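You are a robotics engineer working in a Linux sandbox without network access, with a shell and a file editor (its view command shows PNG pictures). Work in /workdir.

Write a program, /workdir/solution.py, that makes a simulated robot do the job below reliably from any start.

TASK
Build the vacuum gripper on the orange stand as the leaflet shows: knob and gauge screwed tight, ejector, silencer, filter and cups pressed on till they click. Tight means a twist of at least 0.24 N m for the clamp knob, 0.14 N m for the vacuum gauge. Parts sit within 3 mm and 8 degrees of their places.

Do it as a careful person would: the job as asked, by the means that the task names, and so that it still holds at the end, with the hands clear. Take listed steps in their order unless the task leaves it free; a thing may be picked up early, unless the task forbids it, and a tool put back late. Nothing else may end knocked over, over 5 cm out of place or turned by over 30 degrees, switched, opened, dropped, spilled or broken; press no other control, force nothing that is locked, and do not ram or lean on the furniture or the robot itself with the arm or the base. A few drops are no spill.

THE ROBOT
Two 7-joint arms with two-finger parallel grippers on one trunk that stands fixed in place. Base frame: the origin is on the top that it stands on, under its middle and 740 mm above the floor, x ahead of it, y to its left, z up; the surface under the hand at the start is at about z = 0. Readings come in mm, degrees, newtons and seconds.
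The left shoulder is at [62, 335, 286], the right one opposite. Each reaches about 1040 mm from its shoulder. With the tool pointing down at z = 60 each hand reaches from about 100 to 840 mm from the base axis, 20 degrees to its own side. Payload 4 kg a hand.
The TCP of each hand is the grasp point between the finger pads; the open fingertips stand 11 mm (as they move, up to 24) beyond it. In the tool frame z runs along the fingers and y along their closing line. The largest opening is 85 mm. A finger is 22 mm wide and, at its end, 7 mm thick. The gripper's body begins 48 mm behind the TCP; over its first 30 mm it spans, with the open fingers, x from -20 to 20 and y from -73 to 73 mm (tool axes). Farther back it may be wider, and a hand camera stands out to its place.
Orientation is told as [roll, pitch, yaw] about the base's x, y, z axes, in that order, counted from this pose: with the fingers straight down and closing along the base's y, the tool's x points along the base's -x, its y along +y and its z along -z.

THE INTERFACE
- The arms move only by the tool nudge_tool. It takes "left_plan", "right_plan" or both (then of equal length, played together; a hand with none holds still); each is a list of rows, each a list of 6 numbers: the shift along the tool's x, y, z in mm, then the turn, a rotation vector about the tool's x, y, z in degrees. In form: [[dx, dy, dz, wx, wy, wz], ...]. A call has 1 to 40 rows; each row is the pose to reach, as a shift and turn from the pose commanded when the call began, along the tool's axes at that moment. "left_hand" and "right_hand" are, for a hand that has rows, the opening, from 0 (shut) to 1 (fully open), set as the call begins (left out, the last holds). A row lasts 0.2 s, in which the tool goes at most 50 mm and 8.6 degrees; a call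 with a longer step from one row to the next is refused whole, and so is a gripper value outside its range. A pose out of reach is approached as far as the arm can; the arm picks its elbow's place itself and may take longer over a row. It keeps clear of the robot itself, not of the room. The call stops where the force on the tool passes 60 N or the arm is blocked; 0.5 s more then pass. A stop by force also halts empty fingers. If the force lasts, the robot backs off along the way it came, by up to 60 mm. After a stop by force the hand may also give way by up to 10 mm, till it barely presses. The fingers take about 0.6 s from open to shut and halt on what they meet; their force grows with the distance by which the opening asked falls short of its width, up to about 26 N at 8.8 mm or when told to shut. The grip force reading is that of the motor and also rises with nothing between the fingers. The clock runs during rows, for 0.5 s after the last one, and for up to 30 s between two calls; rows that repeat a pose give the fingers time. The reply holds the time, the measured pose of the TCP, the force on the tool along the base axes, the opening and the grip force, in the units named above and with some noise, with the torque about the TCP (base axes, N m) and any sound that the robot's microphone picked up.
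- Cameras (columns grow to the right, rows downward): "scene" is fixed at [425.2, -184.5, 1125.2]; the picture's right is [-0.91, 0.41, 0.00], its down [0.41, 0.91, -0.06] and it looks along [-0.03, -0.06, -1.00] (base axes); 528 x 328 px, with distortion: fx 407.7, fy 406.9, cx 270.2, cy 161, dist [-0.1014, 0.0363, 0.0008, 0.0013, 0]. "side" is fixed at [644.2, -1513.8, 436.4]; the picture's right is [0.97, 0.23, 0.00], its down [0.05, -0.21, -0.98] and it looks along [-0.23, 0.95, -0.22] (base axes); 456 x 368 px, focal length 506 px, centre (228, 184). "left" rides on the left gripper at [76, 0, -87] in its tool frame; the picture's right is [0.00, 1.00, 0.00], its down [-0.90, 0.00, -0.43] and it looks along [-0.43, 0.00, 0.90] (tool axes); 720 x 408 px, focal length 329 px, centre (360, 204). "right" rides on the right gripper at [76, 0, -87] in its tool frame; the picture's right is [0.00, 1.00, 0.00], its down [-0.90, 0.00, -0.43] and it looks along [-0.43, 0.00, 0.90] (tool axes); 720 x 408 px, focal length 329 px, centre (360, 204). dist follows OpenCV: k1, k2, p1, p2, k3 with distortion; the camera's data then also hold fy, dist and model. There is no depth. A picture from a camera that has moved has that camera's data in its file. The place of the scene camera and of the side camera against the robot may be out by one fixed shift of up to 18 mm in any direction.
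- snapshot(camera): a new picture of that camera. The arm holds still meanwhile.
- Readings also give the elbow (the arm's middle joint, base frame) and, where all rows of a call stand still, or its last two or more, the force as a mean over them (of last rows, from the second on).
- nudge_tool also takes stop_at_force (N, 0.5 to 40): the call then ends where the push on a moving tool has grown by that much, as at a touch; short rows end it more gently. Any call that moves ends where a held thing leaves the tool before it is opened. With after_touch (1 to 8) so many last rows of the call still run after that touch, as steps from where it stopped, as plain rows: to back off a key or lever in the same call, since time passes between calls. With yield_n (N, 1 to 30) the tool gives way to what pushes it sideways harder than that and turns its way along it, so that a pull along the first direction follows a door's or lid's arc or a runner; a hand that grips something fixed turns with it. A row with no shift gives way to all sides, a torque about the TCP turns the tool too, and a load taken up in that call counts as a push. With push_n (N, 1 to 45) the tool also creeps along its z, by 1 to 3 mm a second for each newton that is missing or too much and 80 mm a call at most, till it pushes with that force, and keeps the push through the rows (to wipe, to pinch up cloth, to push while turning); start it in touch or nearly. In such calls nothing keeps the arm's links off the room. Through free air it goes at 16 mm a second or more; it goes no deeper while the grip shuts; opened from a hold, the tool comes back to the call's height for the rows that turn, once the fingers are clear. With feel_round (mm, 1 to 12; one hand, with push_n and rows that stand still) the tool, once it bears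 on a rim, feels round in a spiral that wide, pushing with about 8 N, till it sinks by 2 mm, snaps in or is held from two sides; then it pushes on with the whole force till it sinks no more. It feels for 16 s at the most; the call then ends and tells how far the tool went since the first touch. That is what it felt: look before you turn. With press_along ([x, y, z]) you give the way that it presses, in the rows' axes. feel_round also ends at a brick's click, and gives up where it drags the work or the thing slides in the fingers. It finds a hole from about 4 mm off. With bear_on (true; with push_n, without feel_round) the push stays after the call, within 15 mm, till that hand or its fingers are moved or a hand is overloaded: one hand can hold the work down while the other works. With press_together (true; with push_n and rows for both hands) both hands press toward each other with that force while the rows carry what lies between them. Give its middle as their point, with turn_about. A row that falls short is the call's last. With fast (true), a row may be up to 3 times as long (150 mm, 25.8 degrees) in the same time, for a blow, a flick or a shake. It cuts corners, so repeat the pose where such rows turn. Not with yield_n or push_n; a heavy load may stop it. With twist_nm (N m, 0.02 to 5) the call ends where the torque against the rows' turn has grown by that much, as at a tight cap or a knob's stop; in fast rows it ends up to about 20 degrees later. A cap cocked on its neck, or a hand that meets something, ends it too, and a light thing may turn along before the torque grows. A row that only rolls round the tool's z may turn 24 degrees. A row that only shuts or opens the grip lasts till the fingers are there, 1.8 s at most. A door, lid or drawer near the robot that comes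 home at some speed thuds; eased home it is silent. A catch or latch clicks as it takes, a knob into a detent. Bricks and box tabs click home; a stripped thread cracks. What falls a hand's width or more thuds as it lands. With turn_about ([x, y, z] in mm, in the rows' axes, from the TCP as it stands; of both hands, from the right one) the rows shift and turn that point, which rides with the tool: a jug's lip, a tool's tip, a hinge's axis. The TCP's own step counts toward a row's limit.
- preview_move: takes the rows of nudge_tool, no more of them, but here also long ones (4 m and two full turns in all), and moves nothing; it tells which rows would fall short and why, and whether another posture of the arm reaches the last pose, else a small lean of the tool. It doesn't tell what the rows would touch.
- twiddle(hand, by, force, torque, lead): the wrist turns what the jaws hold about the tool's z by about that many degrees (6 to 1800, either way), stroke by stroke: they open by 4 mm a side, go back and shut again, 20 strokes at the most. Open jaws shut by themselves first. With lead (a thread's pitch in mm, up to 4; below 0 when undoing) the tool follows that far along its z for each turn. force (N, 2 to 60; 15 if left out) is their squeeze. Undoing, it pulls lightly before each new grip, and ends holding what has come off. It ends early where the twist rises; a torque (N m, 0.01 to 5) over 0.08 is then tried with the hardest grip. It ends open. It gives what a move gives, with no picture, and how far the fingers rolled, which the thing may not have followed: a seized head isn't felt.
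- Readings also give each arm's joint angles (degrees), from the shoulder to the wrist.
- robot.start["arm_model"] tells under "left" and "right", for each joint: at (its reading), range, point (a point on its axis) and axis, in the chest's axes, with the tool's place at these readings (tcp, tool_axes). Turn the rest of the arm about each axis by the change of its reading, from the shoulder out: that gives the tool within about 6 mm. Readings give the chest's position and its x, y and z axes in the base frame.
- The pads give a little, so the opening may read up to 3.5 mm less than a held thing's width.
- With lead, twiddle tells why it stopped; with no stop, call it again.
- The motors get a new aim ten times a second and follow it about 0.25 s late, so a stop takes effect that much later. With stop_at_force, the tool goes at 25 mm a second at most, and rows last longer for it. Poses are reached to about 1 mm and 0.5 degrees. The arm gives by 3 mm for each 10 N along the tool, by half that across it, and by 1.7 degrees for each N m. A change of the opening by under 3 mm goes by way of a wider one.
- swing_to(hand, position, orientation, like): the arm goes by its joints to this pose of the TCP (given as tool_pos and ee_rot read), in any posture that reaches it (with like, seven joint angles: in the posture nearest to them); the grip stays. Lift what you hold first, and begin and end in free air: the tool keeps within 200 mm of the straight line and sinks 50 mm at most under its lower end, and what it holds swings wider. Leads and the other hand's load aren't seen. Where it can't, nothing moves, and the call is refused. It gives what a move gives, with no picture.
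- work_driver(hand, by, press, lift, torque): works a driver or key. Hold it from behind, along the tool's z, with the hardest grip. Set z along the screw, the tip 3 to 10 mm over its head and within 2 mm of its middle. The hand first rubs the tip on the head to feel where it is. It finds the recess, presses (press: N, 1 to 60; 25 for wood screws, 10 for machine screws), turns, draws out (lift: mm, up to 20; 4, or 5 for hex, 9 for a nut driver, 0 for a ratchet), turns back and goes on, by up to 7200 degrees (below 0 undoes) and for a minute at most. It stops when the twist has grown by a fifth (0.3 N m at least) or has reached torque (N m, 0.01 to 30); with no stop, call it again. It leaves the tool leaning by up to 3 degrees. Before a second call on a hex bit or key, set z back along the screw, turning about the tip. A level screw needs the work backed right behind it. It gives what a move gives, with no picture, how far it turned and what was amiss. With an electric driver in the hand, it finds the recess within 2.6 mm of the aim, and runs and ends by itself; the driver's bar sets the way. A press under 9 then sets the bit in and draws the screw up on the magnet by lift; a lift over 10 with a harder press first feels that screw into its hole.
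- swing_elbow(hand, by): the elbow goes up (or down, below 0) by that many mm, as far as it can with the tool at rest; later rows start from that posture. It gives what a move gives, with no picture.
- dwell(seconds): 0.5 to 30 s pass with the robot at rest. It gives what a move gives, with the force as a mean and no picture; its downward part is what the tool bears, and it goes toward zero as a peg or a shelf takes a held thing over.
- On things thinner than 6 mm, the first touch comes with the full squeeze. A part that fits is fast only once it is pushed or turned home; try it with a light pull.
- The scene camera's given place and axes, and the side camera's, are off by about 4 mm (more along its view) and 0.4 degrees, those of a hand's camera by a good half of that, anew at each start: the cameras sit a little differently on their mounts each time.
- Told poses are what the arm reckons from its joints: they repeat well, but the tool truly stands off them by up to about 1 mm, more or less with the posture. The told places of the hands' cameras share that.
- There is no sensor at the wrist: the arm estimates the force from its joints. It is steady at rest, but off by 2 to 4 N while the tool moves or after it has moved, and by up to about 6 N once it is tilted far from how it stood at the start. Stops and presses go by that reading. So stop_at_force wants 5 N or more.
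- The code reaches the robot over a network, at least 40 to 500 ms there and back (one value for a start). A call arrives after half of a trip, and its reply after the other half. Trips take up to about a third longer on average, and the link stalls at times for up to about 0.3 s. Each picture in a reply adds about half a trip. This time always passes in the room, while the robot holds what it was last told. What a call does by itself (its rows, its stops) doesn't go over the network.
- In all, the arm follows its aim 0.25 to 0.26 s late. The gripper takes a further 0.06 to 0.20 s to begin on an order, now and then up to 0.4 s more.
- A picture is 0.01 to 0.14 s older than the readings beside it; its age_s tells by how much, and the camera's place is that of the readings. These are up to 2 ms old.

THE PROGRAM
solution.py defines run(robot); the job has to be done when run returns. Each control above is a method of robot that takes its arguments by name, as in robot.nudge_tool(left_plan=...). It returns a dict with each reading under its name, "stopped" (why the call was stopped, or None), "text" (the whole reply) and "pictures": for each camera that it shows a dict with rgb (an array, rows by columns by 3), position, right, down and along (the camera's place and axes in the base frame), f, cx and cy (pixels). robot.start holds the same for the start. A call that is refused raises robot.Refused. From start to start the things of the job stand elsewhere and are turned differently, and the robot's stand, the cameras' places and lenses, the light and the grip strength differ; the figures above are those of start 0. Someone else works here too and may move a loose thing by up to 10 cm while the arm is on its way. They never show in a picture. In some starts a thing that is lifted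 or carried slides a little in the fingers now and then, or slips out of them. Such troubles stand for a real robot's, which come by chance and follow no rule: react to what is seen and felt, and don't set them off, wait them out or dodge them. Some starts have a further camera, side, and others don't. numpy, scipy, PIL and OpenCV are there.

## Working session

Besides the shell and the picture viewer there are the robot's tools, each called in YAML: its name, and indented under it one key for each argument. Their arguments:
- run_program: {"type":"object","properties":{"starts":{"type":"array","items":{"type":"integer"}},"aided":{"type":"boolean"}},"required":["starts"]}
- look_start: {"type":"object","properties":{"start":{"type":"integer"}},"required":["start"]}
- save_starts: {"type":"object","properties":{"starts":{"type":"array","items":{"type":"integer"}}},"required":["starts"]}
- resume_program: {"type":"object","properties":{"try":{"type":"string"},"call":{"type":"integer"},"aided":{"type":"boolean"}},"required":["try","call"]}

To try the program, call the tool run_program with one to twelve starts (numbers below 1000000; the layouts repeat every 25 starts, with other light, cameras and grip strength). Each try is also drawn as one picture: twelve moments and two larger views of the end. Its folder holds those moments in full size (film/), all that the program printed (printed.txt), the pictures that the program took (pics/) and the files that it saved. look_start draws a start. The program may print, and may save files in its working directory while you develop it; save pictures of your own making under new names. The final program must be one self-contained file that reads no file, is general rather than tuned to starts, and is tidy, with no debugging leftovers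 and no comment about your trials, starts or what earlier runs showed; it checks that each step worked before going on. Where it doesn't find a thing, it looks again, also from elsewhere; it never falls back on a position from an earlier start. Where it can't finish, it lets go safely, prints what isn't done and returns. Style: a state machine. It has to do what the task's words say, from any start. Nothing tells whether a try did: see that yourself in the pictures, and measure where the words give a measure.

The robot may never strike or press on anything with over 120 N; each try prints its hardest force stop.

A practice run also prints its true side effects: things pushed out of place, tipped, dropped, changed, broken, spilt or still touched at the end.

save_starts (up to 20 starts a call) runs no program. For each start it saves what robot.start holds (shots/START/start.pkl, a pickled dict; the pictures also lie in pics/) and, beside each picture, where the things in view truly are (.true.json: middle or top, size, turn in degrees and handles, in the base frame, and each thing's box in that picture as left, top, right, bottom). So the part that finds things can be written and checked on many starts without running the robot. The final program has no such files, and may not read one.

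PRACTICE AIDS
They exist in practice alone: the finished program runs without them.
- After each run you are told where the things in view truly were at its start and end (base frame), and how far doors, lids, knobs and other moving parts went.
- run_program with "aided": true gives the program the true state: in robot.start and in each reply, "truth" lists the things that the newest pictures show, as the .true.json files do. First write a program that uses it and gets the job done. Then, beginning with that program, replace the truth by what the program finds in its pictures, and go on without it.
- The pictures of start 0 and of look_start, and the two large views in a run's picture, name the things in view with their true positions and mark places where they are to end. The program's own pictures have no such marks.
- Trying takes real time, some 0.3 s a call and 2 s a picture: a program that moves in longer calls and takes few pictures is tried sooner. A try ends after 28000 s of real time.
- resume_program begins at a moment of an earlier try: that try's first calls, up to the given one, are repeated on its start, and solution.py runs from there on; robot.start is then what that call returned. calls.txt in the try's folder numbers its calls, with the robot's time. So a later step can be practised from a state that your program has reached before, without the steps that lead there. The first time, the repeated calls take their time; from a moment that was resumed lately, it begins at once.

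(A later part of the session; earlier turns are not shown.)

```bash
cd /workdir && cat src/d_hand.py src/e_chain.py src/f_sight.py
```

```text
# ---------------------------------------------------------------- the hand, in tool axes

FULL_OPENING = 85.0
LENS = shift(75.7, 0, -87.6) @ turn(y=-25.48) @ turn(z=90)
DOWNWARD = turn(y=180)


def tip_length(opening):
    """How far the fingertips stand beyond the TCP; the fingers swing on links."""
    return math.sqrt(56.21 ** 2 - (opening / 2 - 5.87) ** 2) - 31.93


def pad_shape(opening):
    """The two pads, with those of their edges that show in the hand's picture."""
    tip, gap = tip_length(opening), opening / 2
    solids, lines = [], []
    for side in (1, -1):
        solids.append(box(tip - 35, tip - 2, 9, 2, SHINY, y=side * (gap + 3.5), edges=""))
        for start, end, count in (((5, 0.33, 0), (-6, 0.33, 0), 12),
                                  ((-11.1, 0.33, -6), (-11.1, 0.33, -35), 20),
                                  ((10.3, 1.5, -2.3), (10.3, 6, -2.3), 12),
                                  ((11.1, 6.9, -6), (11.1, 6.9, -35), 16),
                                  ((11.1, 1.76, -6), (11.1, 1.76, -35), 16),
                                  ((11.1, 3, -37.5), (11.1, 6.3, -37.5), 10)):
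            lines.append(line(*[(x, side * (gap + y), tip + z) for x, y, z in (start, end)], count))
    return Shape(solids, lines)


def finger_shape(opening):
    """What the fingers and their links hide from the hand's camera."""
    tip, gap = tip_length(opening), opening / 2
    solids = [box(-90, tip - 55, 24, 72, SHINY)]
    for side in (1, -1):
        solids += [box(tip - 38, tip + 0.5, 11.7, 3.8, SHINY, y=side * (gap + 3.5)),
                   box(tip - 42, tip - 9, 9, 4, SHINY, y=side * (gap + 10)),
                   box(tip - 62, tip - 36, 16, 16, SHINY, y=side * (gap + 17))]
    return Shape(solids)


@cache
def hand_balls(opening):
    """Balls (x, y, z, radius) that fill the hand: fingers, links, body, camera and wrist."""
    tip, gap = tip_length(opening), opening / 2
    balls = [(0, 0, z, 46) for z in (-125, -165, -205, -245)]
    balls += [(82, 0, -100, 27), (52, 0, -112, 22), (-50, 0, -110, 26), (58, 0, -172, 30)]
    for side in (1, -1):
        balls += [(x, side * (gap + 3.7), tip - z, 3.7) for x in (-7.3, 0, 7.3) for z in (3.7, 10, 17, 24, 31)]
        balls += [(x, side * (gap + 7.5), tip - z, 6) for x in (-4, 4) for z in (15, 24, 33)]
        balls += [(x, side * (gap + 10), tip - 47, 10) for x in (-10, 10)]
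        balls += [(0, side * (gap + 19), tip - 50, 14), (0, side * (0.6 * gap + 31), tip / 2 - 62, 16),
                  (0, side * (0.2 * gap + 48), -80, 16), (0, side * 20, -70, 22), (0, side * 22, -95, 30)]
    return np.array(balls, float)


WHOLE_HAND = Shape([drum(-310, -95, 52, SHINY), box(-100, 25, 26, 75, SHINY), box(-200, -70, 55, 32, SHINY, x=58)])


# ---------------------------------------------------------------- kinematics


class Chain:
    """The joints of one arm. Its postures keep the elbow above the line from shoulder to wrist."""

    def __init__(self, model, chest):
        self.limits = np.array(model["range"], float)
        self.points = carry(chest, model["point"])
        self.axes = unit(np.array(model["axis"], float) @ chest[:3, :3].T)
        self.tool = chest @ frame(np.array(model["tool_axes"], float).T, model["tcp"])
        self.points, self.axes, self.tool = self.forward(-np.array(model["at"], float))
        self.signs = np.sign(self.axes.sum(1))
        self.shoulder = np.r_[self.points[0, :2], self.points[1, 2]]
        self.sideways = self.points[5, 1] - self.shoulder[1]
        self.upper, self.fore, self.hand = np.diff([*self.points[[1, 3, 5], 2], self.tool[2, 3]])

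    def forward(self, joints):
        """The joints' places and axes, and the pose of the tool."""
        moved, points, axes = np.eye(4), [], []
        for point, axis, angle in zip(self.points, self.axes, joints):
            points.append(carry(moved, point))
            axes.append(moved[:3, :3] @ axis)
            rotation = turn(*axis * angle)[:3, :3]
            moved = moved @ frame(rotation, point - rotation @ point)
        return np.array(points), np.array(axes), moved @ self.tool

    def solve(self, pose):
        """Joint angles for a pose of the tool, or None where it is out of reach."""
        x, y, height = carry(pose, (0, 0, -self.hand)) - self.shoulder
        out = math.sqrt(max(x * x + y * y - self.sideways ** 2, 0))
        cosine = (out ** 2 + height ** 2 - self.upper ** 2 - self.fore ** 2) / (2 * self.upper * self.fore)
        if abs(cosine) >= 1:
            return None
        bend = math.acos(cosine)
        bearing = math.degrees(math.atan2(y, x) - math.atan2(self.sideways, out))
        lift = math.atan2(out, height) - math.atan2(self.fore * math.sin(bend), self.upper + self.fore * cosine)
        lift, bend = math.degrees(lift), math.degrees(bend)
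        rest = (turn(z=bearing) @ turn(y=lift + bend))[:3, :3].T @ pose[:3, :3] @ self.tool[:3, :3].T
        twist = (heading(rest[:, 2]) + 90) % 180 - 90
        rest = turn(z=-twist)[:3, :3] @ rest
        nod, roll = heading((rest[2, 2], rest[0, 2])), heading((rest[1, 1], rest[1, 0]))
        return self.signs * wrap(np.array([bearing, lift, 0, bend, twist, nod, roll]))

    def slack(self, joints):
        """How far the tightest joint is from its limit."""
        if joints is None:
            return -math.inf
        return float(np.minimum(joints - self.limits[:, 0], self.limits[:, 1] - joints).min())


# ---------------------------------------------------------------- pictures

RING = 4.0  # how far round a thing the picture has to show something else


def ramp(values, low, high):
    """Runs from -1 at low to 1 at high."""
    return np.clip((values - low) * (2 / (high - low)) - 1, -1, 1)


def tones(colours):
    """Lightness, and red and blue against green, from the logarithms of colours."""
    return colours.mean(-1), colours[..., 0] - colours[..., 1], colours[..., 2] - colours[..., 1]


class View:
    """A picture of a hand camera. Its hiders are the robot's own parts that stood in front of it."""

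    def __init__(self, picture, pose, hiders=()):
        self.rgb = picture["rgb"]
        self.image = cv2.GaussianBlur(self.rgb.astype(np.float32), (0, 0), 0.6)
        self.size = np.array(self.rgb.shape[1::-1])
        self.focal, self.centre = picture["f"], np.array([picture["cx"], picture["cy"]], float)
        self.pose, self.hiders = pose, list(hiders)
        self.paints = self.cover = self.ground = None

    @property
    def eye(self):
        return self.pose[:3, 3]

    def project(self, points):
        local = (points - self.eye) @ self.pose[:3, :3]
        return self.centre + self.focal * local[..., :2] / np.maximum(local[..., 2:], 1.0)

    def rays(self, pixels):
        flat = (np.asarray(pixels, float) - self.centre) / self.focal
        return unit(np.concatenate([flat, np.ones_like(flat[..., :1])], -1) @ self.pose[:3, :3].T)

    def on_level(self, pixels, height):
        rays = self.rays(pixels)
        return self.eye + rays * (height - self.eye[2]) / np.minimum(rays[..., 2:], -0.05)

    def contains(self, pixels, border=3):
        return ((pixels > border) & (pixels < self.size - 1 - border)).all(-1)

    def shows(self, points, hiders=()):
        """Which points are in the picture with nothing in front of them."""
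        shown = self.contains(self.project(points))
        offsets = points[shown] - self.eye
        depth, _ = cast_all([*self.hiders, *hiders], self.eye, unit(offsets))
        shown[shown] = depth > np.linalg.norm(offsets, axis=1) - 0.7
        return shown

    def table_colour(self):
        """The logarithm of the colour that prevails on the table right in front of the robot."""
        points = grid(np.arange(100, 400, 6), np.arange(-400, 400, 6), [0.0])
        columns, rows = self.project(points[self.shows(points)]).astype(int).T
        colours = np.log(self.image[rows, columns] + 6)
        return np.median(colours - colours[:, 1:2], axis=0) + np.median(colours[:, 1])

    def judge_paints(self, table_colour):
        """Rates each pixel from -1 to 1 for each paint, by its colour against the table around it."""
        colours = np.log(self.image + 6) - table_colour.astype(np.float32)
        coarse = cv2.resize(colours, tuple(self.size // 6), interpolation=cv2.INTER_AREA)
        local = np.zeros_like(coarse)
        for width in (40, 10):
            light, red, blue = tones(coarse - local)
            plain = ((np.hypot(red, blue) < 0.07) & (np.abs(light) < 0.2 + width / 80)).astype(np.float32)
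            total = cv2.GaussianBlur(coarse * plain[..., None], (0, 0), width) + 0.02 * local
            local = total / (cv2.GaussianBlur(plain, (0, 0), width)[..., None] + 0.02)
        light, red, blue = tones(colours - cv2.resize(local, tuple(self.size)))
        rules = {
            TABLE: (ramp(np.hypot(red, blue) + 0.1 * np.minimum(light, 0), 0.11, 0.05), ramp(light, -0.9, -0.6)),
            WOOD: (ramp(red, 0.05, 0.13), ramp(red, 0.45, 0.33), ramp(blue + red, -0.25, -0.12), ramp(blue, 0, -0.06)),
            ORANGE: (ramp(red, 0.28, 0.42), ramp(blue + red, -0.1, 0.1)),
            RED: (ramp(red, 0.3, 0.5), ramp(blue + 0.13 * red, -0.04, 0.04)),
            BLUE: (ramp(blue, 0.27, 0.42), ramp(light, -1.1, -0.8)),
            GREEN: (ramp(red, -0.15, -0.3), ramp(blue, 0.15, 0)),
            BRASS: (ramp(blue + red, -0.12, -0.28), ramp(red, -0.2, -0.05)),
            BLACK: (ramp(light - 2 * np.clip(blue, 0, 0.15), -0.6, -0.9), ramp(red, 0.35, 0.2), ramp(blue, -0.4, -0.2)),
            WHITE: (ramp(blue - red + 0.2 * np.maximum(light, 0), 0.06, 0.14), ramp(light, -0.75, -0.45),
                    ramp(np.abs(blue), 0.33, 0.25), ramp(np.abs(red), 0.25, 0.17)),
            SHINY: (0 * light,)}
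        self.paints = np.stack([np.min(rules[paint], axis=0) for paint in sorted(rules)]).astype(np.float32)

    def window(self, body, margin=0.0):
        """The corners of a box of pixels round the body."""
        corners = body.shape.middle + (body.shape.half + margin) * grid(*[(-1, 1)] * 3)
        pixels = self.project(carry(body.pose, corners))
        return pixels.min(0), pixels.max(0)

    def expect(self, bodies):
        """Notes for every other pixel how far off these bodies or the hiders are, and their paint."""
        self.cover = np.full(self.size[::-1] // 2, np.inf, np.float32)
        self.ground = np.full(self.size[::-1] // 2, TABLE, np.uint8)
        for body in [*self.hiders, *bodies]:
            self.expect_also(body)

    def expect_also(self, body):
        low, high = (np.clip(corner / 2 + edge, 0, self.size // 2).astype(int)
                     for corner, edge in zip(self.window(body), (0, 1)))
        columns, rows = grid(np.arange(low[0], high[0]), np.arange(low[1], high[1])).T
        depth, paint = body.cast(self.eye, self.rays(2 * np.c_[columns, rows] + 0.5))
        first = depth < self.cover[rows, columns]
        self.cover[rows[first], columns[first]], self.ground[rows[first], columns[first]] = depth[first], paint[first]

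    def gains(self, pixels, paint, depth):
        """How much better than the expected paints the pixels fit this one, and the most that they could."""
        columns, rows = np.moveaxis(np.clip(pixels + 0.5, 0, self.size - 1).astype(int), -1, 0)
        ground = self.ground[rows // 2, columns // 2]
        counts = self.contains(pixels, 1) & (self.cover[rows // 2, columns // 2] > depth) & (ground != paint)
        gain = (self.paints[paint, rows, columns] - self.paints[ground, rows, columns]) / 2
        return gain * counts, np.where((ground == SHINY) | (paint == SHINY), 0.5, 1.0) * counts

    def rate(self, body, offsets, samples):
        """Per offset of the body, for its own pixels and for those round it: gain, weight in sight, whole weight."""
        sums = np.zeros((len(offsets), 2, 3))
        low, high = self.window(body, RING)
        distance = np.linalg.norm(body.middle - self.eye)
        if (high < 0).any() or (low > self.size).any() or (high - low).max() > 3 * self.size[0]:
            return sums
        step = max(1.0, math.sqrt(np.prod(high - low)) / samples)
        axes = [np.arange(a, b, step) for a, b in zip(low.round(), high)]
        pixels = grid(*axes)
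        rays = self.rays(pixels)
        depth, paint = body.cast(self.eye, rays)
        weight = np.where(paint == SHINY, 0.4, 1.0)
        white = paint == WHITE
        if white.any():
            facing_up = body.distance(self.eye + rays[white] * depth[white, None] + 0.5 * UP) / 0.5
            weight[white] = np.clip(2 * facing_up - 0.4, 0.1, 1)
        width = 2 * max(1, round(RING * self.focal / distance / step)) + 1
        spread = cv2.dilate(paint.astype(np.uint8).reshape(len(axes[0]), -1), np.ones((width, width), np.uint8)).ravel()
        moves = self.project(body.middle + offsets)[:, None] - self.project(body.middle)
        own, ring = paint > 0, (paint == 0) & (spread > 0)
        gain, most = self.gains(pixels[own] + moves, paint[own], depth[own] - 1)
        sums[:, 0] = np.c_[gain @ weight[own], most @ weight[own], np.full(len(offsets), weight[own].sum())]
        gain, most = self.gains(pixels[ring] + moves, spread[ring], distance - body.shape.half.min())
        sums[:, 1] = np.c_[-gain.sum(1), most.sum(1), np.full(len(offsets), ring.sum())]
        return sums * step ** 2

    def nearest_edges(self, pixels, normals, reach):
        """How far along each normal the picture has an edge, and how much that edge counts."""
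        steps = np.arange(-reach - 1, reach + 1.01, 0.5)
        profile = 0
        for aside in (-1, 0, 1):
            places = pixels + aside * normals[:, ::-1] * (1, -1)
            places = (places[:, None] + normals[:, None] * steps[:, None]).astype(np.float32)
            profile += cv2.remap(self.image, places, None, cv2.INTER_CUBIC, borderMode=cv2.BORDER_REPLICATE) / 3
        slope = np.linalg.norm(profile[:, 2:] - profile[:, :-2], axis=2)
        before, peak, after, steps = slope[:, :-2], slope[:, 1:-1], slope[:, 2:], steps[2:-2]
        merit = ((peak >= after) & (peak > before)) * np.sqrt(peak) * np.exp(-0.5 * (steps / reach) ** 2)
        best = np.arange(len(pixels)), merit.argmax(1)
        bend = np.minimum(before[best] - 2 * peak[best] + after[best], -1e-6)
        offsets = steps[best[1]] + np.clip(0.25 * (before[best] - after[best]) / bend, -0.5, 0.5)
        return offsets, np.clip((peak[best] - 3) / 15, 0, 1) * (merit[best] > 0)


def edge_equations(view, bodies, hiders, anchor, reach):
    """Per visible edge point: its pixels per step of the anchor, its offset and its weight."""
    edges = []
    for body in bodies:
        found = body.shape.edges(carry(inverse(body.pose), view.eye))
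        edges.append(np.c_[carry(body.pose, found[:, :3]), found[:, 3:] @ body.pose[:3, :3].T])
    edges = np.vstack(edges)
    points, directions = np.hsplit(edges[view.shows(edges[:, :3], [*bodies, *hiders])], 2)
    if not len(points):
        return np.zeros((0, 8))
    pixels = view.project(points)
    normals = unit(view.project(points + 0.1 * directions) - pixels)[:, ::-1] * (1, -1)
    axes = anchor[:3, :3].T
    moves = [*axes, *(np.radians(np.cross(axis, points - anchor[:3, 3])) for axis in axes)]
    rates = [((view.project(points + 0.01 * move) - pixels) * normals).sum(1) * 100 for move in moves]
    return np.column_stack([*rates, *view.nearest_edges(pixels, normals, reach)])


def fit_edges(views, bodies, spread, reaches, hiders=(), anchor=None):
    """Moves the bodies as one till their edges lie on those in the views.

    The spread tells how far they may be expected to shift and turn, in the anchor's axes.
    Returns the move, as a pose to put in front of theirs, and the share of the edges that were found.
    """
    anchor = bodies[0].pose if anchor is None else anchor
    stiffness = np.diag(1 / np.maximum(spread, 1e-3) ** 2)
    total, move, share = np.zeros(6), np.eye(4), 0.0
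    for reach in reaches:
        moved = [Body(body.shape, move @ body.pose) for body in bodies]
        rows = np.vstack([edge_equations(view, moved, hiders, move @ anchor, reach) for view in views])
        if len(rows) < 8:
            return move, 0.0
        rates, offsets, weights = rows[:, :6], rows[:, 6], rows[:, 7]
        step = np.zeros(6)
        for _ in range(8):
            trust = weights / (1 + (4 * (rates @ step - offsets) / reach) ** 2)
            step = np.linalg.solve(rates.T @ (trust[:, None] * rates) + stiffness,
                                   rates.T @ (trust * offsets) - stiffness @ total)
        total += step
        move = anchor @ shift(*total[:3]) @ turn(*total[3:]) @ inverse(anchor)
        share = float(np.mean(np.sqrt(weights) * (np.abs(rates @ step - offsets) < 0.8)))
    return move, share


def calibrate_lens(pictures):
    """The camera's true pose in the tool's axes, from where the open fingers show in its pictures."""
    pads = Body(pad_shape(FULL_OPENING), np.eye(4))
    move, _ = fit_edges([View(picture, LENS) for picture in pictures], [pads], (2.5, 2.5, 5, 0.2, 0.2, 0.2),
                        (16, 12, 8, 6, 4, 3, 2, 2, 1.5), anchor=LENS)
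    return inverse(move) @ LENS
```

```bash
cd /workdir && cat src/g_arm.py src/h_find.py src/i_world.py
```

```text
# ---------------------------------------------------------------- the arms

NO_BALLS = np.zeros((0, 4))
STILL = [0.0] * 6


class Trouble(Exception):
    """The step in hand can't go on as planned."""


class Link:
    """The line to the robot. It keeps the newest readings."""

    def __init__(self, robot):
        self.robot, self.reading = robot, robot.start

    def call(self, control, **arguments):
        try:
            self.reading = getattr(self.robot, control)(**arguments)
        except self.robot.Refused as refusal:
            raise Trouble(f"{control} was refused: {refusal}") from refusal
        return self.reading


class Arm:
    """One arm with its hand and camera. Its aim is the pose that it was last told to take."""

    def __init__(self, link, name):
        start = link.robot.start
        self.link, self.name = link, name
        self.chain = Chain(start["arm_model"][name], frame(np.array(start["chest axes"]).T, start["chest position"]))
        self.side = float(np.sign(self.chain.shoulder[1]))
        self.aim = self.pose
        self.lens, self.table_colour = LENS, None

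    def read(self, what):
        return np.array(self.link.reading[f"{self.name}_{what}"], float)

    @property
    def pose(self):
        rotation = Rotation.from_euler("xyz", self.read("ee_rot"), degrees=True).as_matrix()
        return frame(rotation, self.read("tool_pos")) @ DOWNWARD

    @property
    def opening(self):
        return float(np.clip(self.read("width"), 0, FULL_OPENING))

    def reaches(self, pose, slack=4.0):
        return self.chain.slack(self.chain.solve(pose)) > slack

    def beside_shoulder(self, outward, distance, height):
        """A pose that points down, so many degrees outward from straight ahead, the camera away from the shoulder."""
        return shift(*self.chain.shoulder[:2], height) @ turn(z=self.side * outward) @ shift(distance) @ turn(x=180)

    def raised(self, pose, height):
        """The pose lifted to at least that height, and drawn in as far as the arm needs it."""
        pose = shift(z=max(height - pose[2, 3], 0)) @ pose
        inward = np.r_[unit(self.chain.shoulder[:2] - pose[:2, 3]), 0]
        poses = (shift(*inward * way) @ pose for way in range(0, 241, 30))
        return next((pose for pose in poses if self.reaches(pose)), None)

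    def balls(self, joints, carried):
        """Balls that fill the arm's links and what it carries (given in tool axes)."""
        points, _, tool = self.chain.forward(joints)
        links = np.r_[np.linspace(points[1], points[3], 8)[2:], np.linspace(points[3], points[5], 7)[1:]]
        return np.r_[np.c_[links, np.full(len(links), 55.0)], carry_balls(tool, carried)]

    def bodies(self, joints=None):
        """The arm as an obstacle for the other one."""
        points, _, tool = self.chain.forward(self.read("joint angles") if joints is None else joints)
        links = [Body(Shape([drum(-55, np.linalg.norm(end - start) + 55, 60, SHINY)]), along(start, end - start))
                 for start, end in (points[[1, 3]], points[[3, 5]])]
        return [*links, Body(WHOLE_HAND, tool)]

    def nudge(self, rows, opening=None, **options):
        """Plays rows that lie on one line, and keeps track of the aim."""
        options[f"{self.name}_plan"] = np.array(rows, float).tolist()
        if opening is not None:
            options[f"{self.name}_hand"] = min(opening / FULL_OPENING, 1.0)
        reply = self.link.call("nudge_tool", **options)
        last = np.array(rows[-1], float)
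        if reply["stopped"]:
            last *= np.clip(difference(self.aim, self.pose)[:3] @ last[:3] / max(last[:3] @ last[:3], 1e-9), 0, 1)
        self.aim = self.aim @ shift(*last[:3]) @ turn(*last[3:])
        if "now the measured" in reply["text"] or np.linalg.norm(difference(self.aim, self.pose)) > 8:
            self.aim = self.pose
        return reply

    def glide(self, target, step=30.0, rest=1, **options):
        """Goes to the target in a straight line."""
        way = difference(self.aim, target)
        count = max(1, math.ceil(np.linalg.norm(way[:3]) / step), math.ceil(np.linalg.norm(way[3:]) / 7))
        return self.nudge([way * min(row / count, 1) for row in range(1, count + rest + 1)], **options)

    def grip(self, opening):
        return self.nudge([STILL], opening)

    def swing(self, target):
        orientation = Rotation.from_matrix((target @ DOWNWARD)[:3, :3]).as_euler("xyz", degrees=True)
        reply = self.link.call("swing_to", hand=self.name, position=target[:3, 3].tolist(),
                               orientation=orientation.tolist(), like=self.chain.solve(target).tolist())
        arrived = np.linalg.norm(difference(target, self.pose)) < 5
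        self.aim = target if arrived else self.pose
        if not arrived:
            raise Trouble(f"the {self.name} arm didn't get there: {reply['stopped']}")
        return reply

    def gap_along(self, way, carried, obstacles):
        """The narrowest gap to the obstacles while the arm swings through these poses."""
        stops = [self.read("joint angles"), *(self.chain.solve(pose) for pose in way)]
        balls = [self.balls(joints, carried) for start, end in itertools.pairwise(stops)
                 for joints in np.linspace(start, end, 2 + int(np.abs(end - start).max() / 3))]
        return clearance(np.vstack(balls), obstacles)

    def route(self, target, obstacles, load=NO_BALLS):
        """The poses to swing through on the lowest way to the target that keeps well clear, or None."""
        carried = np.r_[hand_balls(self.opening), load]
        wanted = min(clearance(carry_balls(pose, carried), obstacles, 22.0) for pose in (self.aim, target)) - 2
        ways = [[]]
        for height in (130, 170, 220, 280, 360):
            first, last = (self.raised(pose, height) if pose[2, 3] < height else pose for pose in (self.aim, target))
            ways += [[first], [last], [first, last]]
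        ways += [[first, self.beside_shoulder(-50, 330, 380), last]]
        best, widest = None, 3.0
        for way in ways:
            way = [pose for pose in way if pose is not self.aim and pose is not target] + [target]
            if all(pose is not None and self.reaches(pose, 1) for pose in way):
                gap = self.gap_along(way, carried, obstacles)
                if gap >= wanted:
                    return way
                if gap > widest:
                    best, widest = way, gap
        return best

    def picture(self):
        return self.link.robot.snapshot(camera=self.name)["pictures"][self.name]

    def view(self, picture, hiders):
        """The view in a picture that was taken where the hand now is."""
        axes = np.array([picture["right"], picture["down"], picture["along"]]).T
        tool = frame(Rotation.from_matrix(axes @ LENS[:3, :3].T).as_matrix(), self.read("tool_pos"))
        view = View(picture, tool @ self.lens, [Body(finger_shape(self.opening), tool), *hiders])
        view.tool = tool
        return view


# ---------------------------------------------------------------- finding things

CELL = 3.0
MAP_X, MAP_Y = np.arange(-150, 850, CELL), np.arange(-850, 850, CELL)
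GOOD, CERTAIN = 0.5, 0.75

BOARD = Shape([box(0, 305, 210, 0.6, SHINY)])
FOOT = Shape([box(0, 2, 210, 96.5, SHINY, y=96.5, edges="")])
WALL = Shape([box(0, 1500, 1500, 200, SHINY, y=393, edges="")])


def leaflet_bodies(pose):
    """The leaflet, its foot and the wall, from the middle of its bottom edge; y points at the wall."""
    return [Body(BOARD, pose @ turn(x=-30)), Body(FOOT, pose), Body(WALL, pose)]


def find_leaflet(views, stand):
    """The leaflet's pose: that which best parts the table from what stands behind it."""
    eyes, rays, table = [], [], []
    for view in views:
        pixels = grid(*(np.arange(5, size, 9) for size in view.size))
        pixels = pixels[np.isinf(view.cover[pixels[:, 1] // 2, pixels[:, 0] // 2])]
        eyes.append(np.tile(view.eye, (len(pixels), 1)))
        rays.append(view.rays(pixels))
        table.append(view.paints[[TABLE, WOOD]][:, pixels[:, 1], pixels[:, 0]].max(0))
    eyes, rays, table = np.vstack(eyes) - stand.pose[:3, 3], np.vstack(rays), np.concatenate(table)
    floor = eyes - rays * eyes[:, 2:] / rays[:, 2:]
    lean = turn(x=-30)[:3, :3]

    def merit(yaw, back, asides):
        axes = turn(z=yaw)[:3, :3]
        x, y, _ = (floor @ axes - (0, back, 0)).T
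        start, way = (eyes @ axes - (0, back, 0)) @ lean, rays @ axes @ lean
        across, _, height = (start - way * start[:, 1:2] / way[:, 1:2]).T
        across = np.where((way[:, 1] > 0) & (height < 305), across, np.inf)
        hidden = (y > 193) | (y > 0) & ((np.abs(x - asides[:, None]) < 210) | (np.abs(across - asides[:, None]) < 210))
        return -(hidden @ (table + 0.3))

    best = np.array([-90.0, 150.0, 0.0])
    for steps, counts in (((6, 20, 20), (13, 5, 10)), ((2, 6, 6), (3, 3, 3)), ((0.7, 2, 2), (2, 2, 2))):
        yaws, backs, asides = (middle + step * np.arange(-n, n + 1) for middle, step, n in zip(best, steps, counts))
        merits = [merit(yaw, back, asides) for yaw, back in grid(yaws, backs)]
        best = grid(yaws, backs, asides)[np.argmax(merits)]
    return shift(*stand.pose[:2, 3]) @ turn(z=best[0]) @ shift(best[2], best[1])


def map_table(views):
    """For each cell of the map: how far it lies inside the outline of what the views show of the table."""
    points = grid(MAP_X, MAP_Y, [0.0])
    gain, most = np.sum([view.gains(view.project(points), BLUE, np.linalg.norm(points - view.eye, axis=1) - 15)
                         for view in views], axis=0)
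    bare = (gain < -0.7 * most).astype(np.uint8).reshape(len(MAP_X), -1)
    count, labels, sizes, _ = cv2.connectedComponentsWithStats(cv2.erode(bare, np.ones((3, 3), np.uint8)))
    inside = np.zeros_like(bare)
    if count > 1:
        cv2.fillConvexPoly(inside, cv2.convexHull(np.argwhere(labels == 1 + sizes[1:, 4].argmax())[:, ::-1]), 1)
    return CELL * cv2.distanceTransform(inside, cv2.DIST_L2, 5)


def spots(views, kind, region, level):
    """Places within the region where a paint of this kind shows that nothing known accounts for, best first."""
    (x, y), radius = region
    xs, ys = MAP_X[np.abs(MAP_X - x) < radius + 60], MAP_Y[np.abs(MAP_Y - y) < radius + 60]
    found = []
    for paint, height, size in kind.marks:
        points = grid(xs, ys, [level + height])
        total, count = np.zeros((2, len(xs), len(ys)))
        for view in views:
            distance = np.linalg.norm(points - view.eye, axis=1)
            gain, most = view.gains(view.project(points), paint, distance - 15)
            total += (np.maximum(gain, 0) / distance ** 3).reshape(total.shape)
            count += ((most > 0) / distance ** 3).reshape(total.shape)
        inner, outer = (cv2.GaussianBlur(total, (0, 0), size * part / CELL)
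                        / (cv2.GaussianBlur(count, (0, 0), size * part / CELL) + 1e-10) for part in (0.5, 1.5))
        merit = (inner - 1.2 * outer) * (count > 0)
        width = 2 * int(size / CELL) + 1
        for i, j in np.argwhere((merit > 0.04) & (merit == cv2.dilate(merit, np.ones((width, width), np.uint8)))):
            if apart((xs[i], ys[j]), (x, y)) < radius:
                found.append((merit[i, j], xs[i], ys[j]))
    return [np.array(spot[1:]) for spot in sorted(found, reverse=True)]


@dataclass
class Ground:
    """What things may stand on: a level plane and the furniture on it."""
    level: float = 0.0
    furniture: tuple = ()

    def height(self, kind, place):
        height = self.level
        for support in self.furniture if kind.width else ():
            x, y, _ = carry(inverse(support.pose), (*place[:2], 0))
            base, post = support.shape.solids[:2]
            if support.kind is REST and kind is WASHER and math.hypot(x, y) < 12:
                height = max(height, post.z1)
            elif abs(x) < base.a and abs(y) < base.b:
                height = max(height, base.z1)
        return height

    def resting(self, kind, place, yaw, tilt):
        """The pose of a thing that rests with its middle over the place. Its x is the side that is uppermost."""
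        pose = turn(z=yaw) @ turn(y=-tilt)
        middle = carry(pose, kind.shape.middle)
        height = self.height(kind, place) + kind.shape.depth_along(-pose[2, :3])
        return shift(place[0] - middle[0], place[1] - middle[1], height) @ pose


def qualities(views, body, offsets, slack=False):
    """From 0 to 1, how well the views show the body at each of a square of offsets.

    With slack, each view may put the body one offset further, since no two of them agree exactly.
    """
    rated = np.array([view.rate(body, offsets, 24) for view in views])
    if slack and len(views) > 1:
        side, steps = math.isqrt(len(offsets)), grid((0, -1, 1), (0, -1, 1))
        for sums in rated:
            gain = np.pad(sums[:, :, 0].sum(1).reshape(side, side), 1, constant_values=-np.inf)
            choice = np.argmax([np.roll(gain, -step, (0, 1))[1:-1, 1:-1].ravel() for step in steps], axis=0)
            sums[:] = (sums + 2 * sums[np.arange(len(offsets)) + steps[choice] @ (side, 1)]) / 3
    gain, seen = rated[..., 0].sum(0), rated[..., 1].sum(0)
    shares = gain / (np.maximum(seen, (0.65, 0.5) * rated[..., 2].max(0)) + 10)
    return 0.7 * shares.min(1) + 0.3 * shares.max(1)


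def best_fit(views, kind, place, tilt, ground):
    """The thing of this kind and tilt that best fits the views near the place."""
    span = 360 / (kind.sides or (2 if kind is SLEEVE and tilt == LYING else 1))
    yaw_step = 15 if kind.sides else {0: 0, LEANING: 45, INVERTED: 0}.get(tilt, 30)
    yaws = np.arange(0, span, yaw_step or span)
    step, count = max(3.0, kind.shape.reach / 12), 4 if kind.shape.reach < 60 else 6
    for stage in range(3):
        offsets = grid(*[step * np.arange(-count, count + 1)] * 2, [0.0])
        rated = np.array([qualities(views, Body(kind.shape, ground.resting(kind, place, yaw, tilt)), offsets, stage > 0)
                          for yaw in yaws])
        turned, moved = np.unravel_index(rated.argmax(), rated.shape)
        place, yaw, quality = place + offsets[moved, :2], yaws[turned], rated.max()
        if quality < 0.15:
            break
        step, count, yaw_step = max(step / 2, 1.0), 3 - stage, yaw_step / 2
        yaws = np.unique(yaw + yaw_step * np.arange(-1, 2))
    unlikely = {0: 0.0, LEANING: 0.07}.get(tilt, 0.03)
    return Thing.at(kind, ground.resting(kind, place, yaw, tilt), quality - unlikely)


def recognise(views, kind, place, ground):
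    """The thing of this kind that best fits the views near the place, however it lies."""
    point = np.r_[place, ground.level + 10]
    views = sorted((view for view in views if view.contains(view.project(point), -40)),
                   key=lambda view: np.linalg.norm(view.eye - point))[:4]
    best = Thing.at(kind, shift(*point), -1.0)
    for tilt in kind.tilts if views else ():
        best = max(best, best_fit(views, kind, place, tilt, ground), key=lambda thing: thing.quality)
        if not 0.05 < best.quality < 0.85:
            break
    return best


def polish(views, thing, hiders):
    """Brings a thing's edges onto those in the views, and tells its sides apart by what is on it."""
    tilt = tilt_of(thing.pose)
    lean = 8 if 5 < tilt < 45 else 0
    yaw = 6 if thing.kind.sides or 45 < tilt < 135 else 0
    scale = max(view.focal / np.linalg.norm(view.eye - thing.middle) for view in views)
    move, _ = fit_edges(views, [thing], (3, 3, 0.5 + lean / 3, lean, lean, yaw),
                        (1.5 + 2 * scale, 1.5 + scale, 2, 1.5), hiders, shift(*thing.middle))
    thing.pose = move @ thing.pose
    if thing.kind in (PLATE, FRAME):
        turns = [thing.pose @ turn(z=yaw) for yaw in np.arange(0, 360, 360 / thing.kind.sides)]
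        thing.pose = max(turns, key=lambda pose: sum(
            view.rate(Body(thing.shape, pose), np.zeros((1, 3)), 200)[0, 0, 0] for view in views))


def pin_merit(views, stand_pose, hiders):
    """How clearly the views show the stand's small pin where this pose has it."""
    body, rest = (Body(Shape(solids), stand_pose) for solids in (STAND.shape.solids[-2:], STAND.shape.solids[:-2]))
    rows = np.vstack([edge_equations(view, [body], [rest, *hiders], stand_pose, 2) for view in views])
    return float(np.sum(rows[:, 7] * (np.abs(rows[:, 6]) < 1.2)) / (len(rows) + 20))


# ---------------------------------------------------------------- what is where

EVERYWHERE = ((300.0, 0.0), 850.0)
TABLE_TOP = Body(Shape([box(-400, 0, 2000, 2000, TABLE)]), np.eye(4))
MAST = [Body(Shape([drum(0, 84, 60, SHINY), box(80, 114, 110, 32, SHINY, x=-22)]), np.eye(4)),
        Body(Shape([drum(0, 900, 26, SHINY)]), shift(0, 0, 100) @ turn(y=-18))]
ARM_BASE = Shape([drum(0, 160, 50, SHINY), drum(160, 340, 56, SHINY)])


def levelled(pose, height):
    return shift(pose[0, 3], pose[1, 3], height) @ turn(z=heading(pose[:, 0]))


class World:
    """What the robot has seen of its table, and how many steps of the leaflet are done."""

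    def __init__(self, arms):
        self.room = [*MAST, *(Body(ARM_BASE, shift(*arm.chain.shoulder[:2])) for arm in arms)]
        self.furniture, self.loose = [], []
        self.stand = self.leaflet = self.frame_pose = None
        self.inland_map = np.zeros((len(MAP_X), len(MAP_Y)))
        self.done = 0

    def seat(self, step):
        """The pose of a step's part once it is home."""
        on_stand = self.stand.pose @ shift(*LEAFLET[1].place)
        frame_pose = on_stand if self.frame_pose is None else self.frame_pose
        if step.kind is FRAME:
            return frame_pose
        return (self.stand.pose if step.base is STAND else frame_pose) @ shift(*step.place)

    def assembly(self, steps):
        return [Thing.at(step.kind, self.seat(step)) for step in LEAFLET[:steps]]

    def bodies(self, without=None):
        return [*self.room, *self.furniture, *self.assembly(self.done), *(p for p in self.loose if p is not without)]

    def missing(self, held=None):
        """How many of each kind are still needed and not known to be anywhere."""
        return (Counter(step.kind for step in LEAFLET[self.done:])
                - Counter(part.kind for part in [*self.loose, held] if part))

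    def inland(self, places):
        """How far inside the table's edge these places are."""
        cells = (np.asarray(places)[..., :2] - (MAP_X[0], MAP_Y[0])) / CELL
        rows, columns = np.moveaxis(np.clip(cells, 0, np.array(self.inland_map.shape) - 1).astype(int), -1, 0)
        return self.inland_map[rows, columns]

    def expect(self, views, held=None):
        for view in views:
            view.expect([*self.bodies(), *filter(None, [held])])

    def detect(self, views, wanted, region, level=0.0, least=GOOD):
        """Finds up to the wanted number of each kind within the region; the views then expect them."""
        ground, candidates = Ground(level, tuple(self.furniture)), []
        for kind, count in wanted.items():
            tried = []
            for place in [p for p in spots(views, kind, region, level) if self.inland(p) > 4][:count + 5]:
                if sum(thing.quality > CERTAIN for thing in tried) >= count:
                    break
                if all(apart(place, thing.middle) > kind.shape.half[1] or thing.quality < GOOD for thing in tried):
                    tried.append(recognise(views, kind, place, ground))
            candidates += tried
        found, known = [], self.bodies()
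        for thing in sorted(candidates, key=lambda thing: -thing.quality):
            if (thing.quality > least and sum(other.kind is thing.kind for other in found) < wanted[thing.kind]
                    and clearance(thing.balls(), [*known, *found]) > -5):
                polish(views, thing, [*known, *found])
                found.append(thing)
        for view, thing in itertools.product(views, found):
            view.expect_also(thing)
        return found

    def find_stand(self, views):
        """Finds the stand and the leaflet behind it, and tells whether that worked."""
        self.expect(views)
        self.inland_map = map_table(views)
        self.furniture = self.detect(views, {STAND: 1}, EVERYWHERE)
        if self.furniture:
            self.stand = self.furniture[0]
            pose = find_leaflet(views, self.stand)
            move, _ = fit_edges(views, leaflet_bodies(pose)[:1], (6, 6, 0, 0, 0, 1.5), (6, 4, 3, 2), anchor=pose)
            self.leaflet = move @ pose
            self.room += leaflet_bodies(self.leaflet)
        return bool(self.furniture)

    def find_furniture(self, views):
        """Finds the trays, and which way the stand is turned; its pin is likeliest away from the leaflet."""
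        self.expect(views)
        polish(views, self.stand, self.room)
        for kind in (WIDE_TRAY, NARROW_TRAY, REST):
            self.furniture += self.detect(views, {kind: 1}, EVERYWHERE, least=0.35)
        self.stand.pose = max((self.stand.pose @ turn(z=yaw) for yaw in range(0, 360, 90)),
                              key=lambda pose: pin_merit(views, pose, self.room) + 0.1 * pose[:, 1] @ self.leaflet[:, 1])

    def update(self, views, region, held=None, target=None, level=0.0):
        """Forgets the loose parts that the views miss, looks afresh at the target, and adds what has turned up."""
        if target:
            self.loose.remove(target)
        loose, self.loose = self.loose, []
        self.expect(views, held)
        offsets = grid(*[np.arange(-4.0, 5, 2)] * 2, [0.0])
        for part in loose:
            gain, seen, whole = np.array([view.rate(part, offsets, 16)[:, 0] for view in views]).T
            if gain.sum(1).max() >= -0.1 * whole.max():
                self.loose.append(part)
        for view, part in itertools.product(views, self.loose):
            view.expect_also(part)
        missing = self.missing(held)
        kinds = dict.fromkeys(step.kind for step in LEAFLET[self.done:])
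        self.loose += self.detect(views, {k: 1 for k in kinds if k.sides and missing[k]}, region, level)
        self.loose += self.detect(views, {k: missing[k] + 1 for k in kinds if not k.sides}, region, level)
        if target and all(apart(part.middle, target.middle) > 14 for part in self.loose):
            faint = recognise(views, target.kind, target.middle[:2], Ground(level, tuple(self.furniture)))
            if faint.quality > 0.28:
                polish(views, faint, self.bodies())
                self.loose.append(faint)

    def refit(self, view, hiders=()):
        """Fits the stand and the frame on it to a close view of them."""
        reaches, mounted = (8, 5, 3, 2, 1.5), self.assembly(self.done)
        self.stand.pose = levelled(self.stand.pose, 0)
        move, _ = fit_edges([view], [self.stand], (1.5, 1.5, 0.6, 0, 0, 0.7), reaches, [*mounted, *self.loose, *hiders])
        self.stand.pose = move @ self.stand.pose
        if self.frame_pose is not None:
            self.frame_pose = levelled(self.frame_pose, LEAFLET[1].place[2])
            move, _ = fit_edges([view], [Body(FRAME.shape, self.frame_pose)], (2, 2, 0.6, 0, 0, 3), (12, *reaches),
                                [*mounted[2:], *hiders])
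            self.frame_pose = move @ self.frame_pose
```

```bash
cd /workdir && cat src/j_plan.py
```

```text
# ---------------------------------------------------------------- planning

LOOK_RISE = 62.0   # the hand looks at a part from this high above its grasp
HOVER = 9.0        # and at a pin with the part this high above it
CARRY_LEVEL = 150.0
OVER = turn(z=180)


@dataclass(eq=False)
class Plan:
    """One trip of a part: to its step of the leaflet or, with no step, to another place on the table."""
    arm: Arm
    part: Thing
    start: np.ndarray   # the part's pose, rolled to suit the hold
    hold: np.ndarray    # the tool's pose in the part's axes
    opening: float
    tilt: float         # of the part when it is put down
    cost: float
    goal: np.ndarray = None
    step: Step = None

    @property
    def grasp(self):
        return self.start @ self.hold


def wide_opening(kind):
    """The opening for a look at a part, which keeps the fingers out of the picture."""
    return min(max(kind.width + 20, 56), FULL_OPENING)


def straight_hold(kind):
    return shift(z=kind.tip + tip_length(kind.width)) @ DOWNWARD


@cache
def slanted_hold(kind, slant, tilt, goal):
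    """The best hold at a slant to the part's axis whose fingertips clear the table at both tilts, or None."""
    if slant == 0:
        return straight_hold(kind)
    tips = grid(np.arange(-12.0, 13), [0.0], np.arange(-4, kind.shape.height + 5))
    across, _, upward = turn(y=slant)[:3, :3].T
    clear = np.ones(len(tips), bool)
    for rest in (tilt, goal):
        up = turn(y=rest)[:3, 2]
        clear &= tips @ up - 11 * abs(across @ up) > 1.6 - kind.shape.depth_along(-up)
    band = grid([0.0], [0.0], np.linspace(*kind.band, 12)) - tips[:, None]
    depth = np.minimum(band @ upward, 11 - np.abs(band @ across))
    contact = clear * (np.clip(depth / 3, 0, 1) + np.clip(depth / 100, 0, 1)).mean(1)
    if contact.max() * np.ptp(kind.band) < 2.5:
        return None
    return shift(*tips[contact.argmax()]) @ turn(y=slant) @ DOWNWARD @ shift(z=-tip_length(kind.width))


def ways_to_hold(part, slants):
    """Yields the part's pose, rolled or turned end for end where that looks the same, a hold and the tilt it leads to."""
    kind, tilt = part.kind, tilt_of(part.pose)
    lying = 45 < tilt < 135
    rolls = [0] if lying else np.arange(0, 360, 360 / (kind.sides or 24))
    poses = [part.pose]
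    if kind is SLEEVE and lying:
        poses.append(part.pose @ shift(z=kind.shape.height) @ turn(x=180))
    for slant in slants:
        goal = 0 if slant <= 50 else LYING
        hold = slanted_hold(kind, slant, round(tilt) if tilt > 45 else 0, goal) if abs(slant - tilt) < 53 else None
        for pose, roll in itertools.product(poses, rolls) if hold is not None else ():
            for side in (hold, hold @ OVER) if slant else (hold,):
                yield (pose, turn(z=roll) @ side, goal) if kind.sides else (pose @ turn(z=roll), side, goal)


class Planner:
    """Chooses grasps, and places for the parts, that the arms can reach without touching anything else."""

    def __init__(self, arms, world):
        self.arms, self.world = arms, world
        self.parking = {}
        self.failures = []

    def other(self, arm):
        return self.arms[arm is self.arms[0]]

    def choose_parking(self):
        """For each arm, the pose farthest to its side that keeps clear of the wall."""
        for arm in self.arms:
            poses = [arm.beside_shoulder(outward, 260, 380) for outward in (70, 40, 10, -20, -50)]
            hand = hand_balls(FULL_OPENING)
            self.parking[arm] = max(poses, key=lambda pose: clearance(carry_balls(pose, hand), self.world.room, 50))

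    def obstacles(self, arm, without=None, steps=0):
        """All that the arm has to keep clear of, with the other arm parked and at least so many steps done."""
        other = self.other(arm)
        return [*self.world.bodies(without), *self.world.assembly(steps)[self.world.done:],
                *other.bodies(other.chain.solve(self.parking[other]))]

    def leeway(self, arm, tool, opening, obstacles, rise=LOOK_RISE, top_opening=None):
        """The gap round the hand as it comes straight down to the pose; below zero where it can't."""
        joints = [arm.chain.solve(lifted(tool, height)) for height in (0, rise)]
        tips = carry(tool, grid((-11, 11), (-opening / 2 - 7, opening / 2 + 7), [tip_length(opening)]))
        if min(map(arm.chain.slack, joints)) < 5 or tips[:, 2].min() < 0.4:
            return -1.0
        hand = hand_balls(opening)
        balls = [arm.balls(joints[0], hand), arm.balls(joints[1], hand_balls(top_opening or opening)),
                 *(carry_balls(lifted(tool, height), hand) for height in np.arange(8, rise, 14))]
        bulky = balls[0][balls[0][:, 3] > 12]
        slabs = [body for body in obstacles if body in self.world.furniture]
        balls = np.vstack(balls)
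        return min(clearance(balls, [body for body in obstacles if body not in slabs], 12) - 1.5,
                   2 * clearance(balls, slabs, 6) - 1, (bulky[:, 2] - bulky[:, 3]).min() - 6)

    def effort(self, arm, tool):
        """A small cost for a long way from where the arm is, and a large one for a pose that failed before."""
        way = difference(arm.aim, tool)
        cost = min(np.linalg.norm(way[:2]) / 60, 2) + min(np.linalg.norm(way[3:]) / 20, 1)
        cost += np.abs(arm.chain.solve(tool) - arm.read("joint angles")).max() / 100
        cost += max(15 - arm.chain.slack(arm.chain.solve(tool)), 0) / 3
        return cost + 12 * sum(name == arm.name and np.linalg.norm(difference(pose, tool)) < 35
                               for name, pose in self.failures)

    def grasps(self, part, slants, arms=None, steps=0):
        """Yields the ways to pick the part up."""
        width = part.kind.width
        for arm in arms or self.arms:
            obstacles = self.obstacles(arm, part, steps)
            for pose, hold, tilt in ways_to_hold(part, slants):
                tool = pose @ hold
                if not arm.reaches(tool) or clearance(carry_balls(tool, hand_balls(width + 14)), [part]) < 3:
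                    continue
                for play in (14, 8):
                    gap = self.leeway(arm, tool, width + play, obstacles, top_opening=wide_opening(part.kind))
                    if gap > (2 if play > 8 else 0):
                        cost = self.effort(arm, tool) - gap + (14 - play) + angle_between(tool[:3, 2], -UP) / 10
                        yield Plan(arm, part, pose, hold, width + play, tilt, cost - 10 * part.quality)
                        break

    def mounting(self, arm, step, hold):
        """The best pose to bring a part that is held like this home in, or None."""
        seat, obstacles = self.world.seat(step), self.obstacles(arm, steps=LEAFLET.index(step))
        options = []
        for yaw in [0] if step.kind.sides else range(0, 360, 15):
            tool = seat @ turn(z=yaw) @ hold
            gap = self.leeway(arm, tool, step.kind.width + 10, obstacles, step.top - step.place[2] + HOVER)
            if gap > 0:
                outside = apart(carry(tool, LENS[:3, 3]), self.world.stand.middle) / 40
                options.append((self.effort(arm, tool) + outside - gap, yaw))
        return seat @ turn(z=min(options)[1]) if options else None

    def mount(self, parts, step):
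        """A plan that takes one of the parts straight to its step, or None."""
        plans = [plan for part in parts if tilt_of(part.pose) < 45 for plan in self.grasps(part, [0])]
        hopeless = set()
        for plan in sorted(plans, key=lambda plan: plan.cost):
            goal = None if plan.arm in hopeless else self.mounting(plan.arm, step, plan.hold)
            if goal is not None:
                return replace(plan, goal=goal, step=step)
            if not step.kind.sides:
                hopeless.add(plan.arm)
        return None

    def free_place(self, plan):
        """A pose on the open table to put the plan's part in, from which it can go on, or None."""
        kind, world, steps = plan.part.kind, self.world, len(LEAFLET)
        obstacles = self.obstacles(plan.arm, plan.part, steps)
        places = grid(np.arange(110.0, 600, 20), np.arange(-600.0, 600, 20), [25.0])
        free = np.min([body.distance(places + height * UP) for body in obstacles for height in (-20, 30)], axis=0)
        free = np.minimum(free - kind.shape.half[:2].min(), world.inland(places) - 90)
        costs = np.linalg.norm(places - plan.part.middle, axis=1) + np.linalg.norm(places - world.stand.middle, axis=1)
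        costs -= 5 * np.minimum(free, 60)
        step = next(step for step in LEAFLET[world.done:] if step.kind is kind)
        mounters = [arm for arm in self.arms if kind.sides or self.mounting(arm, step, straight_hold(kind)) is not None]
        for place in places[free > 24][np.argsort(costs[free > 24])][:150]:
            for yaw in heading(plan.start[:, 1]) - 90 + np.array([0, 30, -30, 60, -60, 90, -90, 135, -135, 180]):
                goal = Ground().resting(kind, place, yaw, plan.tilt)
                there, tool = Thing.at(kind, goal), goal @ plan.hold
                if (self.leeway(plan.arm, tool, plan.opening, obstacles) > 5 and self.effort(plan.arm, tool) < 12
                        and clearance(there.balls(), obstacles) > 18):
                    onward = self.grasps(there, [40, 50] if plan.tilt else [0], None if plan.tilt else mounters, steps)
                    if any(later.opening > kind.width + 8 and later.arm.reaches(later.grasp, 12) for later in onward):
                        return goal
                    if not plan.tilt and not kind.sides:
                        break
        return None

    def move(self, part):
        """A plan that puts the part on the open table, upright or a stage nearer to that, or None."""
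        for slants in ([0], [15, 30, 40, 50], [130, 140], [90, 70, 110]):
            tried = set()
            for plan in sorted(self.grasps(part, slants), key=lambda plan: plan.cost):
                key = plan.arm, round(tilt_of(plan.hold)), plan.hold[2, 0] > 0
                if key not in tried:
                    tried.add(key)
                    plan.goal = self.free_place(plan)
                    if plan.goal is not None:
                        return plan
        return None

    def in_the_way(self, part):
        """Whether the part would hinder the plate or the frame, or be hard to get at once they are on."""
        if part.kind.sides or apart(part.middle, self.world.stand.middle) > 230:
            return False
        if clearance(part.balls(), self.world.assembly(2)) < 22:
            return True
        steps = max(index for index, step in enumerate(LEAFLET) if step.kind is part.kind)
        slants = [0] if tilt_of(part.pose) < 45 else [40, 50, 130, 140]

        def widest(steps):
            return max((self.leeway(plan.arm, plan.grasp, part.kind.width + 14, self.obstacles(plan.arm, part, steps))
                        for plan in self.grasps(part, slants, steps=steps)), default=-1)

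        later = widest(steps)
        return later < 6 and later < widest(0) - 0.5

    def next_plan(self):
        """What to carry next: a part that is in the way, the next step's part, or one that hinders its grasp."""
        world, step = self.world, LEAFLET[self.world.done]
        if step.kind in (PLATE, FRAME):
            nearest = sorted(world.loose, key=lambda part: min(apart(part.middle, arm.aim[:2, 3]) for arm in self.arms))
            plan = next(filter(None, map(self.move, filter(self.in_the_way, nearest))), None)
            if plan:
                return plan
        parts = [part for part in world.loose if part.kind is step.kind]
        neighbours = [other for other in world.loose if other.kind is not step.kind
                      and any(clearance(other.balls(), [part], 50) < 50 for part in parts)]
        return self.mount(parts, step) or next(filter(None, map(self.move, parts + neighbours)), None)

    def lookouts(self, region, height, views):
        """Yields arms and poses to look from, till the views, which the caller adds to, show the region well."""
        (x, y), radius = region
        spacing = min(radius / 7, 35)
        cells = grid(np.arange(x - radius, x + radius, spacing), np.arange(y - radius, y + radius, spacing), [16.0])
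        reach = np.min([np.linalg.norm(cells - arm.chain.shoulder, axis=1) for arm in self.arms], axis=0)
        fixed = [*self.world.room, *self.world.furniture, *self.world.assembly(self.world.done)]
        open_cells = np.min([body.distance(cells) for body in fixed], axis=0) > 5
        cells = cells[(np.linalg.norm(cells[:, :2] - (x, y), axis=1) < radius) & (reach < 790) & (cells[:, 0] > -40)
                      & open_cells & (carry(inverse(self.world.leaflet), cells)[:, 1] < 193)]

        def sight(view):
            near = np.clip(2.6 - np.linalg.norm(cells - view.eye, axis=1) / (0.65 * (height + 87)), 0, 1)
            return near * view.shows(cells, fixed)

        options, lens = [], {"rgb": np.zeros((2, 2, 3), np.uint8), "f": 329, "cx": 360, "cy": 204}
        stride = min(radius, 150)
        for arm in self.arms:
            obstacles = self.obstacles(arm)
            for px, py, yaw in grid(np.arange(130, 600, stride), np.arange(-570, 600, stride), range(0, 360, 45)):
                pose = shift(px, py, height) @ turn(z=yaw) @ DOWNWARD
                if (apart((px, py), (x, y)) < radius + 60 and arm.reaches(pose, 12) and clearance(
                        arm.balls(arm.chain.solve(pose), hand_balls(FULL_OPENING)), obstacles, 40) >= 40):
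                    view = View(lens, pose @ LENS, [Body(finger_shape(FULL_OPENING), pose)])
                    view.size = 2 * view.centre
                    options.append((arm, pose, sight(view)))
        for _ in range(10):
            seen = sum(map(sight, views), np.zeros(len(cells)))
            need = np.clip(1.7 - seen, 0, None) * np.where(self.world.inland(cells) > 0, 1, np.clip(0.5 - seen, 0, 1))
            gains = [np.minimum(need, adds) @ need / (1 + self.effort(arm, pose) / 8) for arm, pose, adds in options]
            if max(gains, default=0) < 0.008 * len(cells) + 1:
                return
            yield options.pop(int(np.argmax(gains)))[:2]
```

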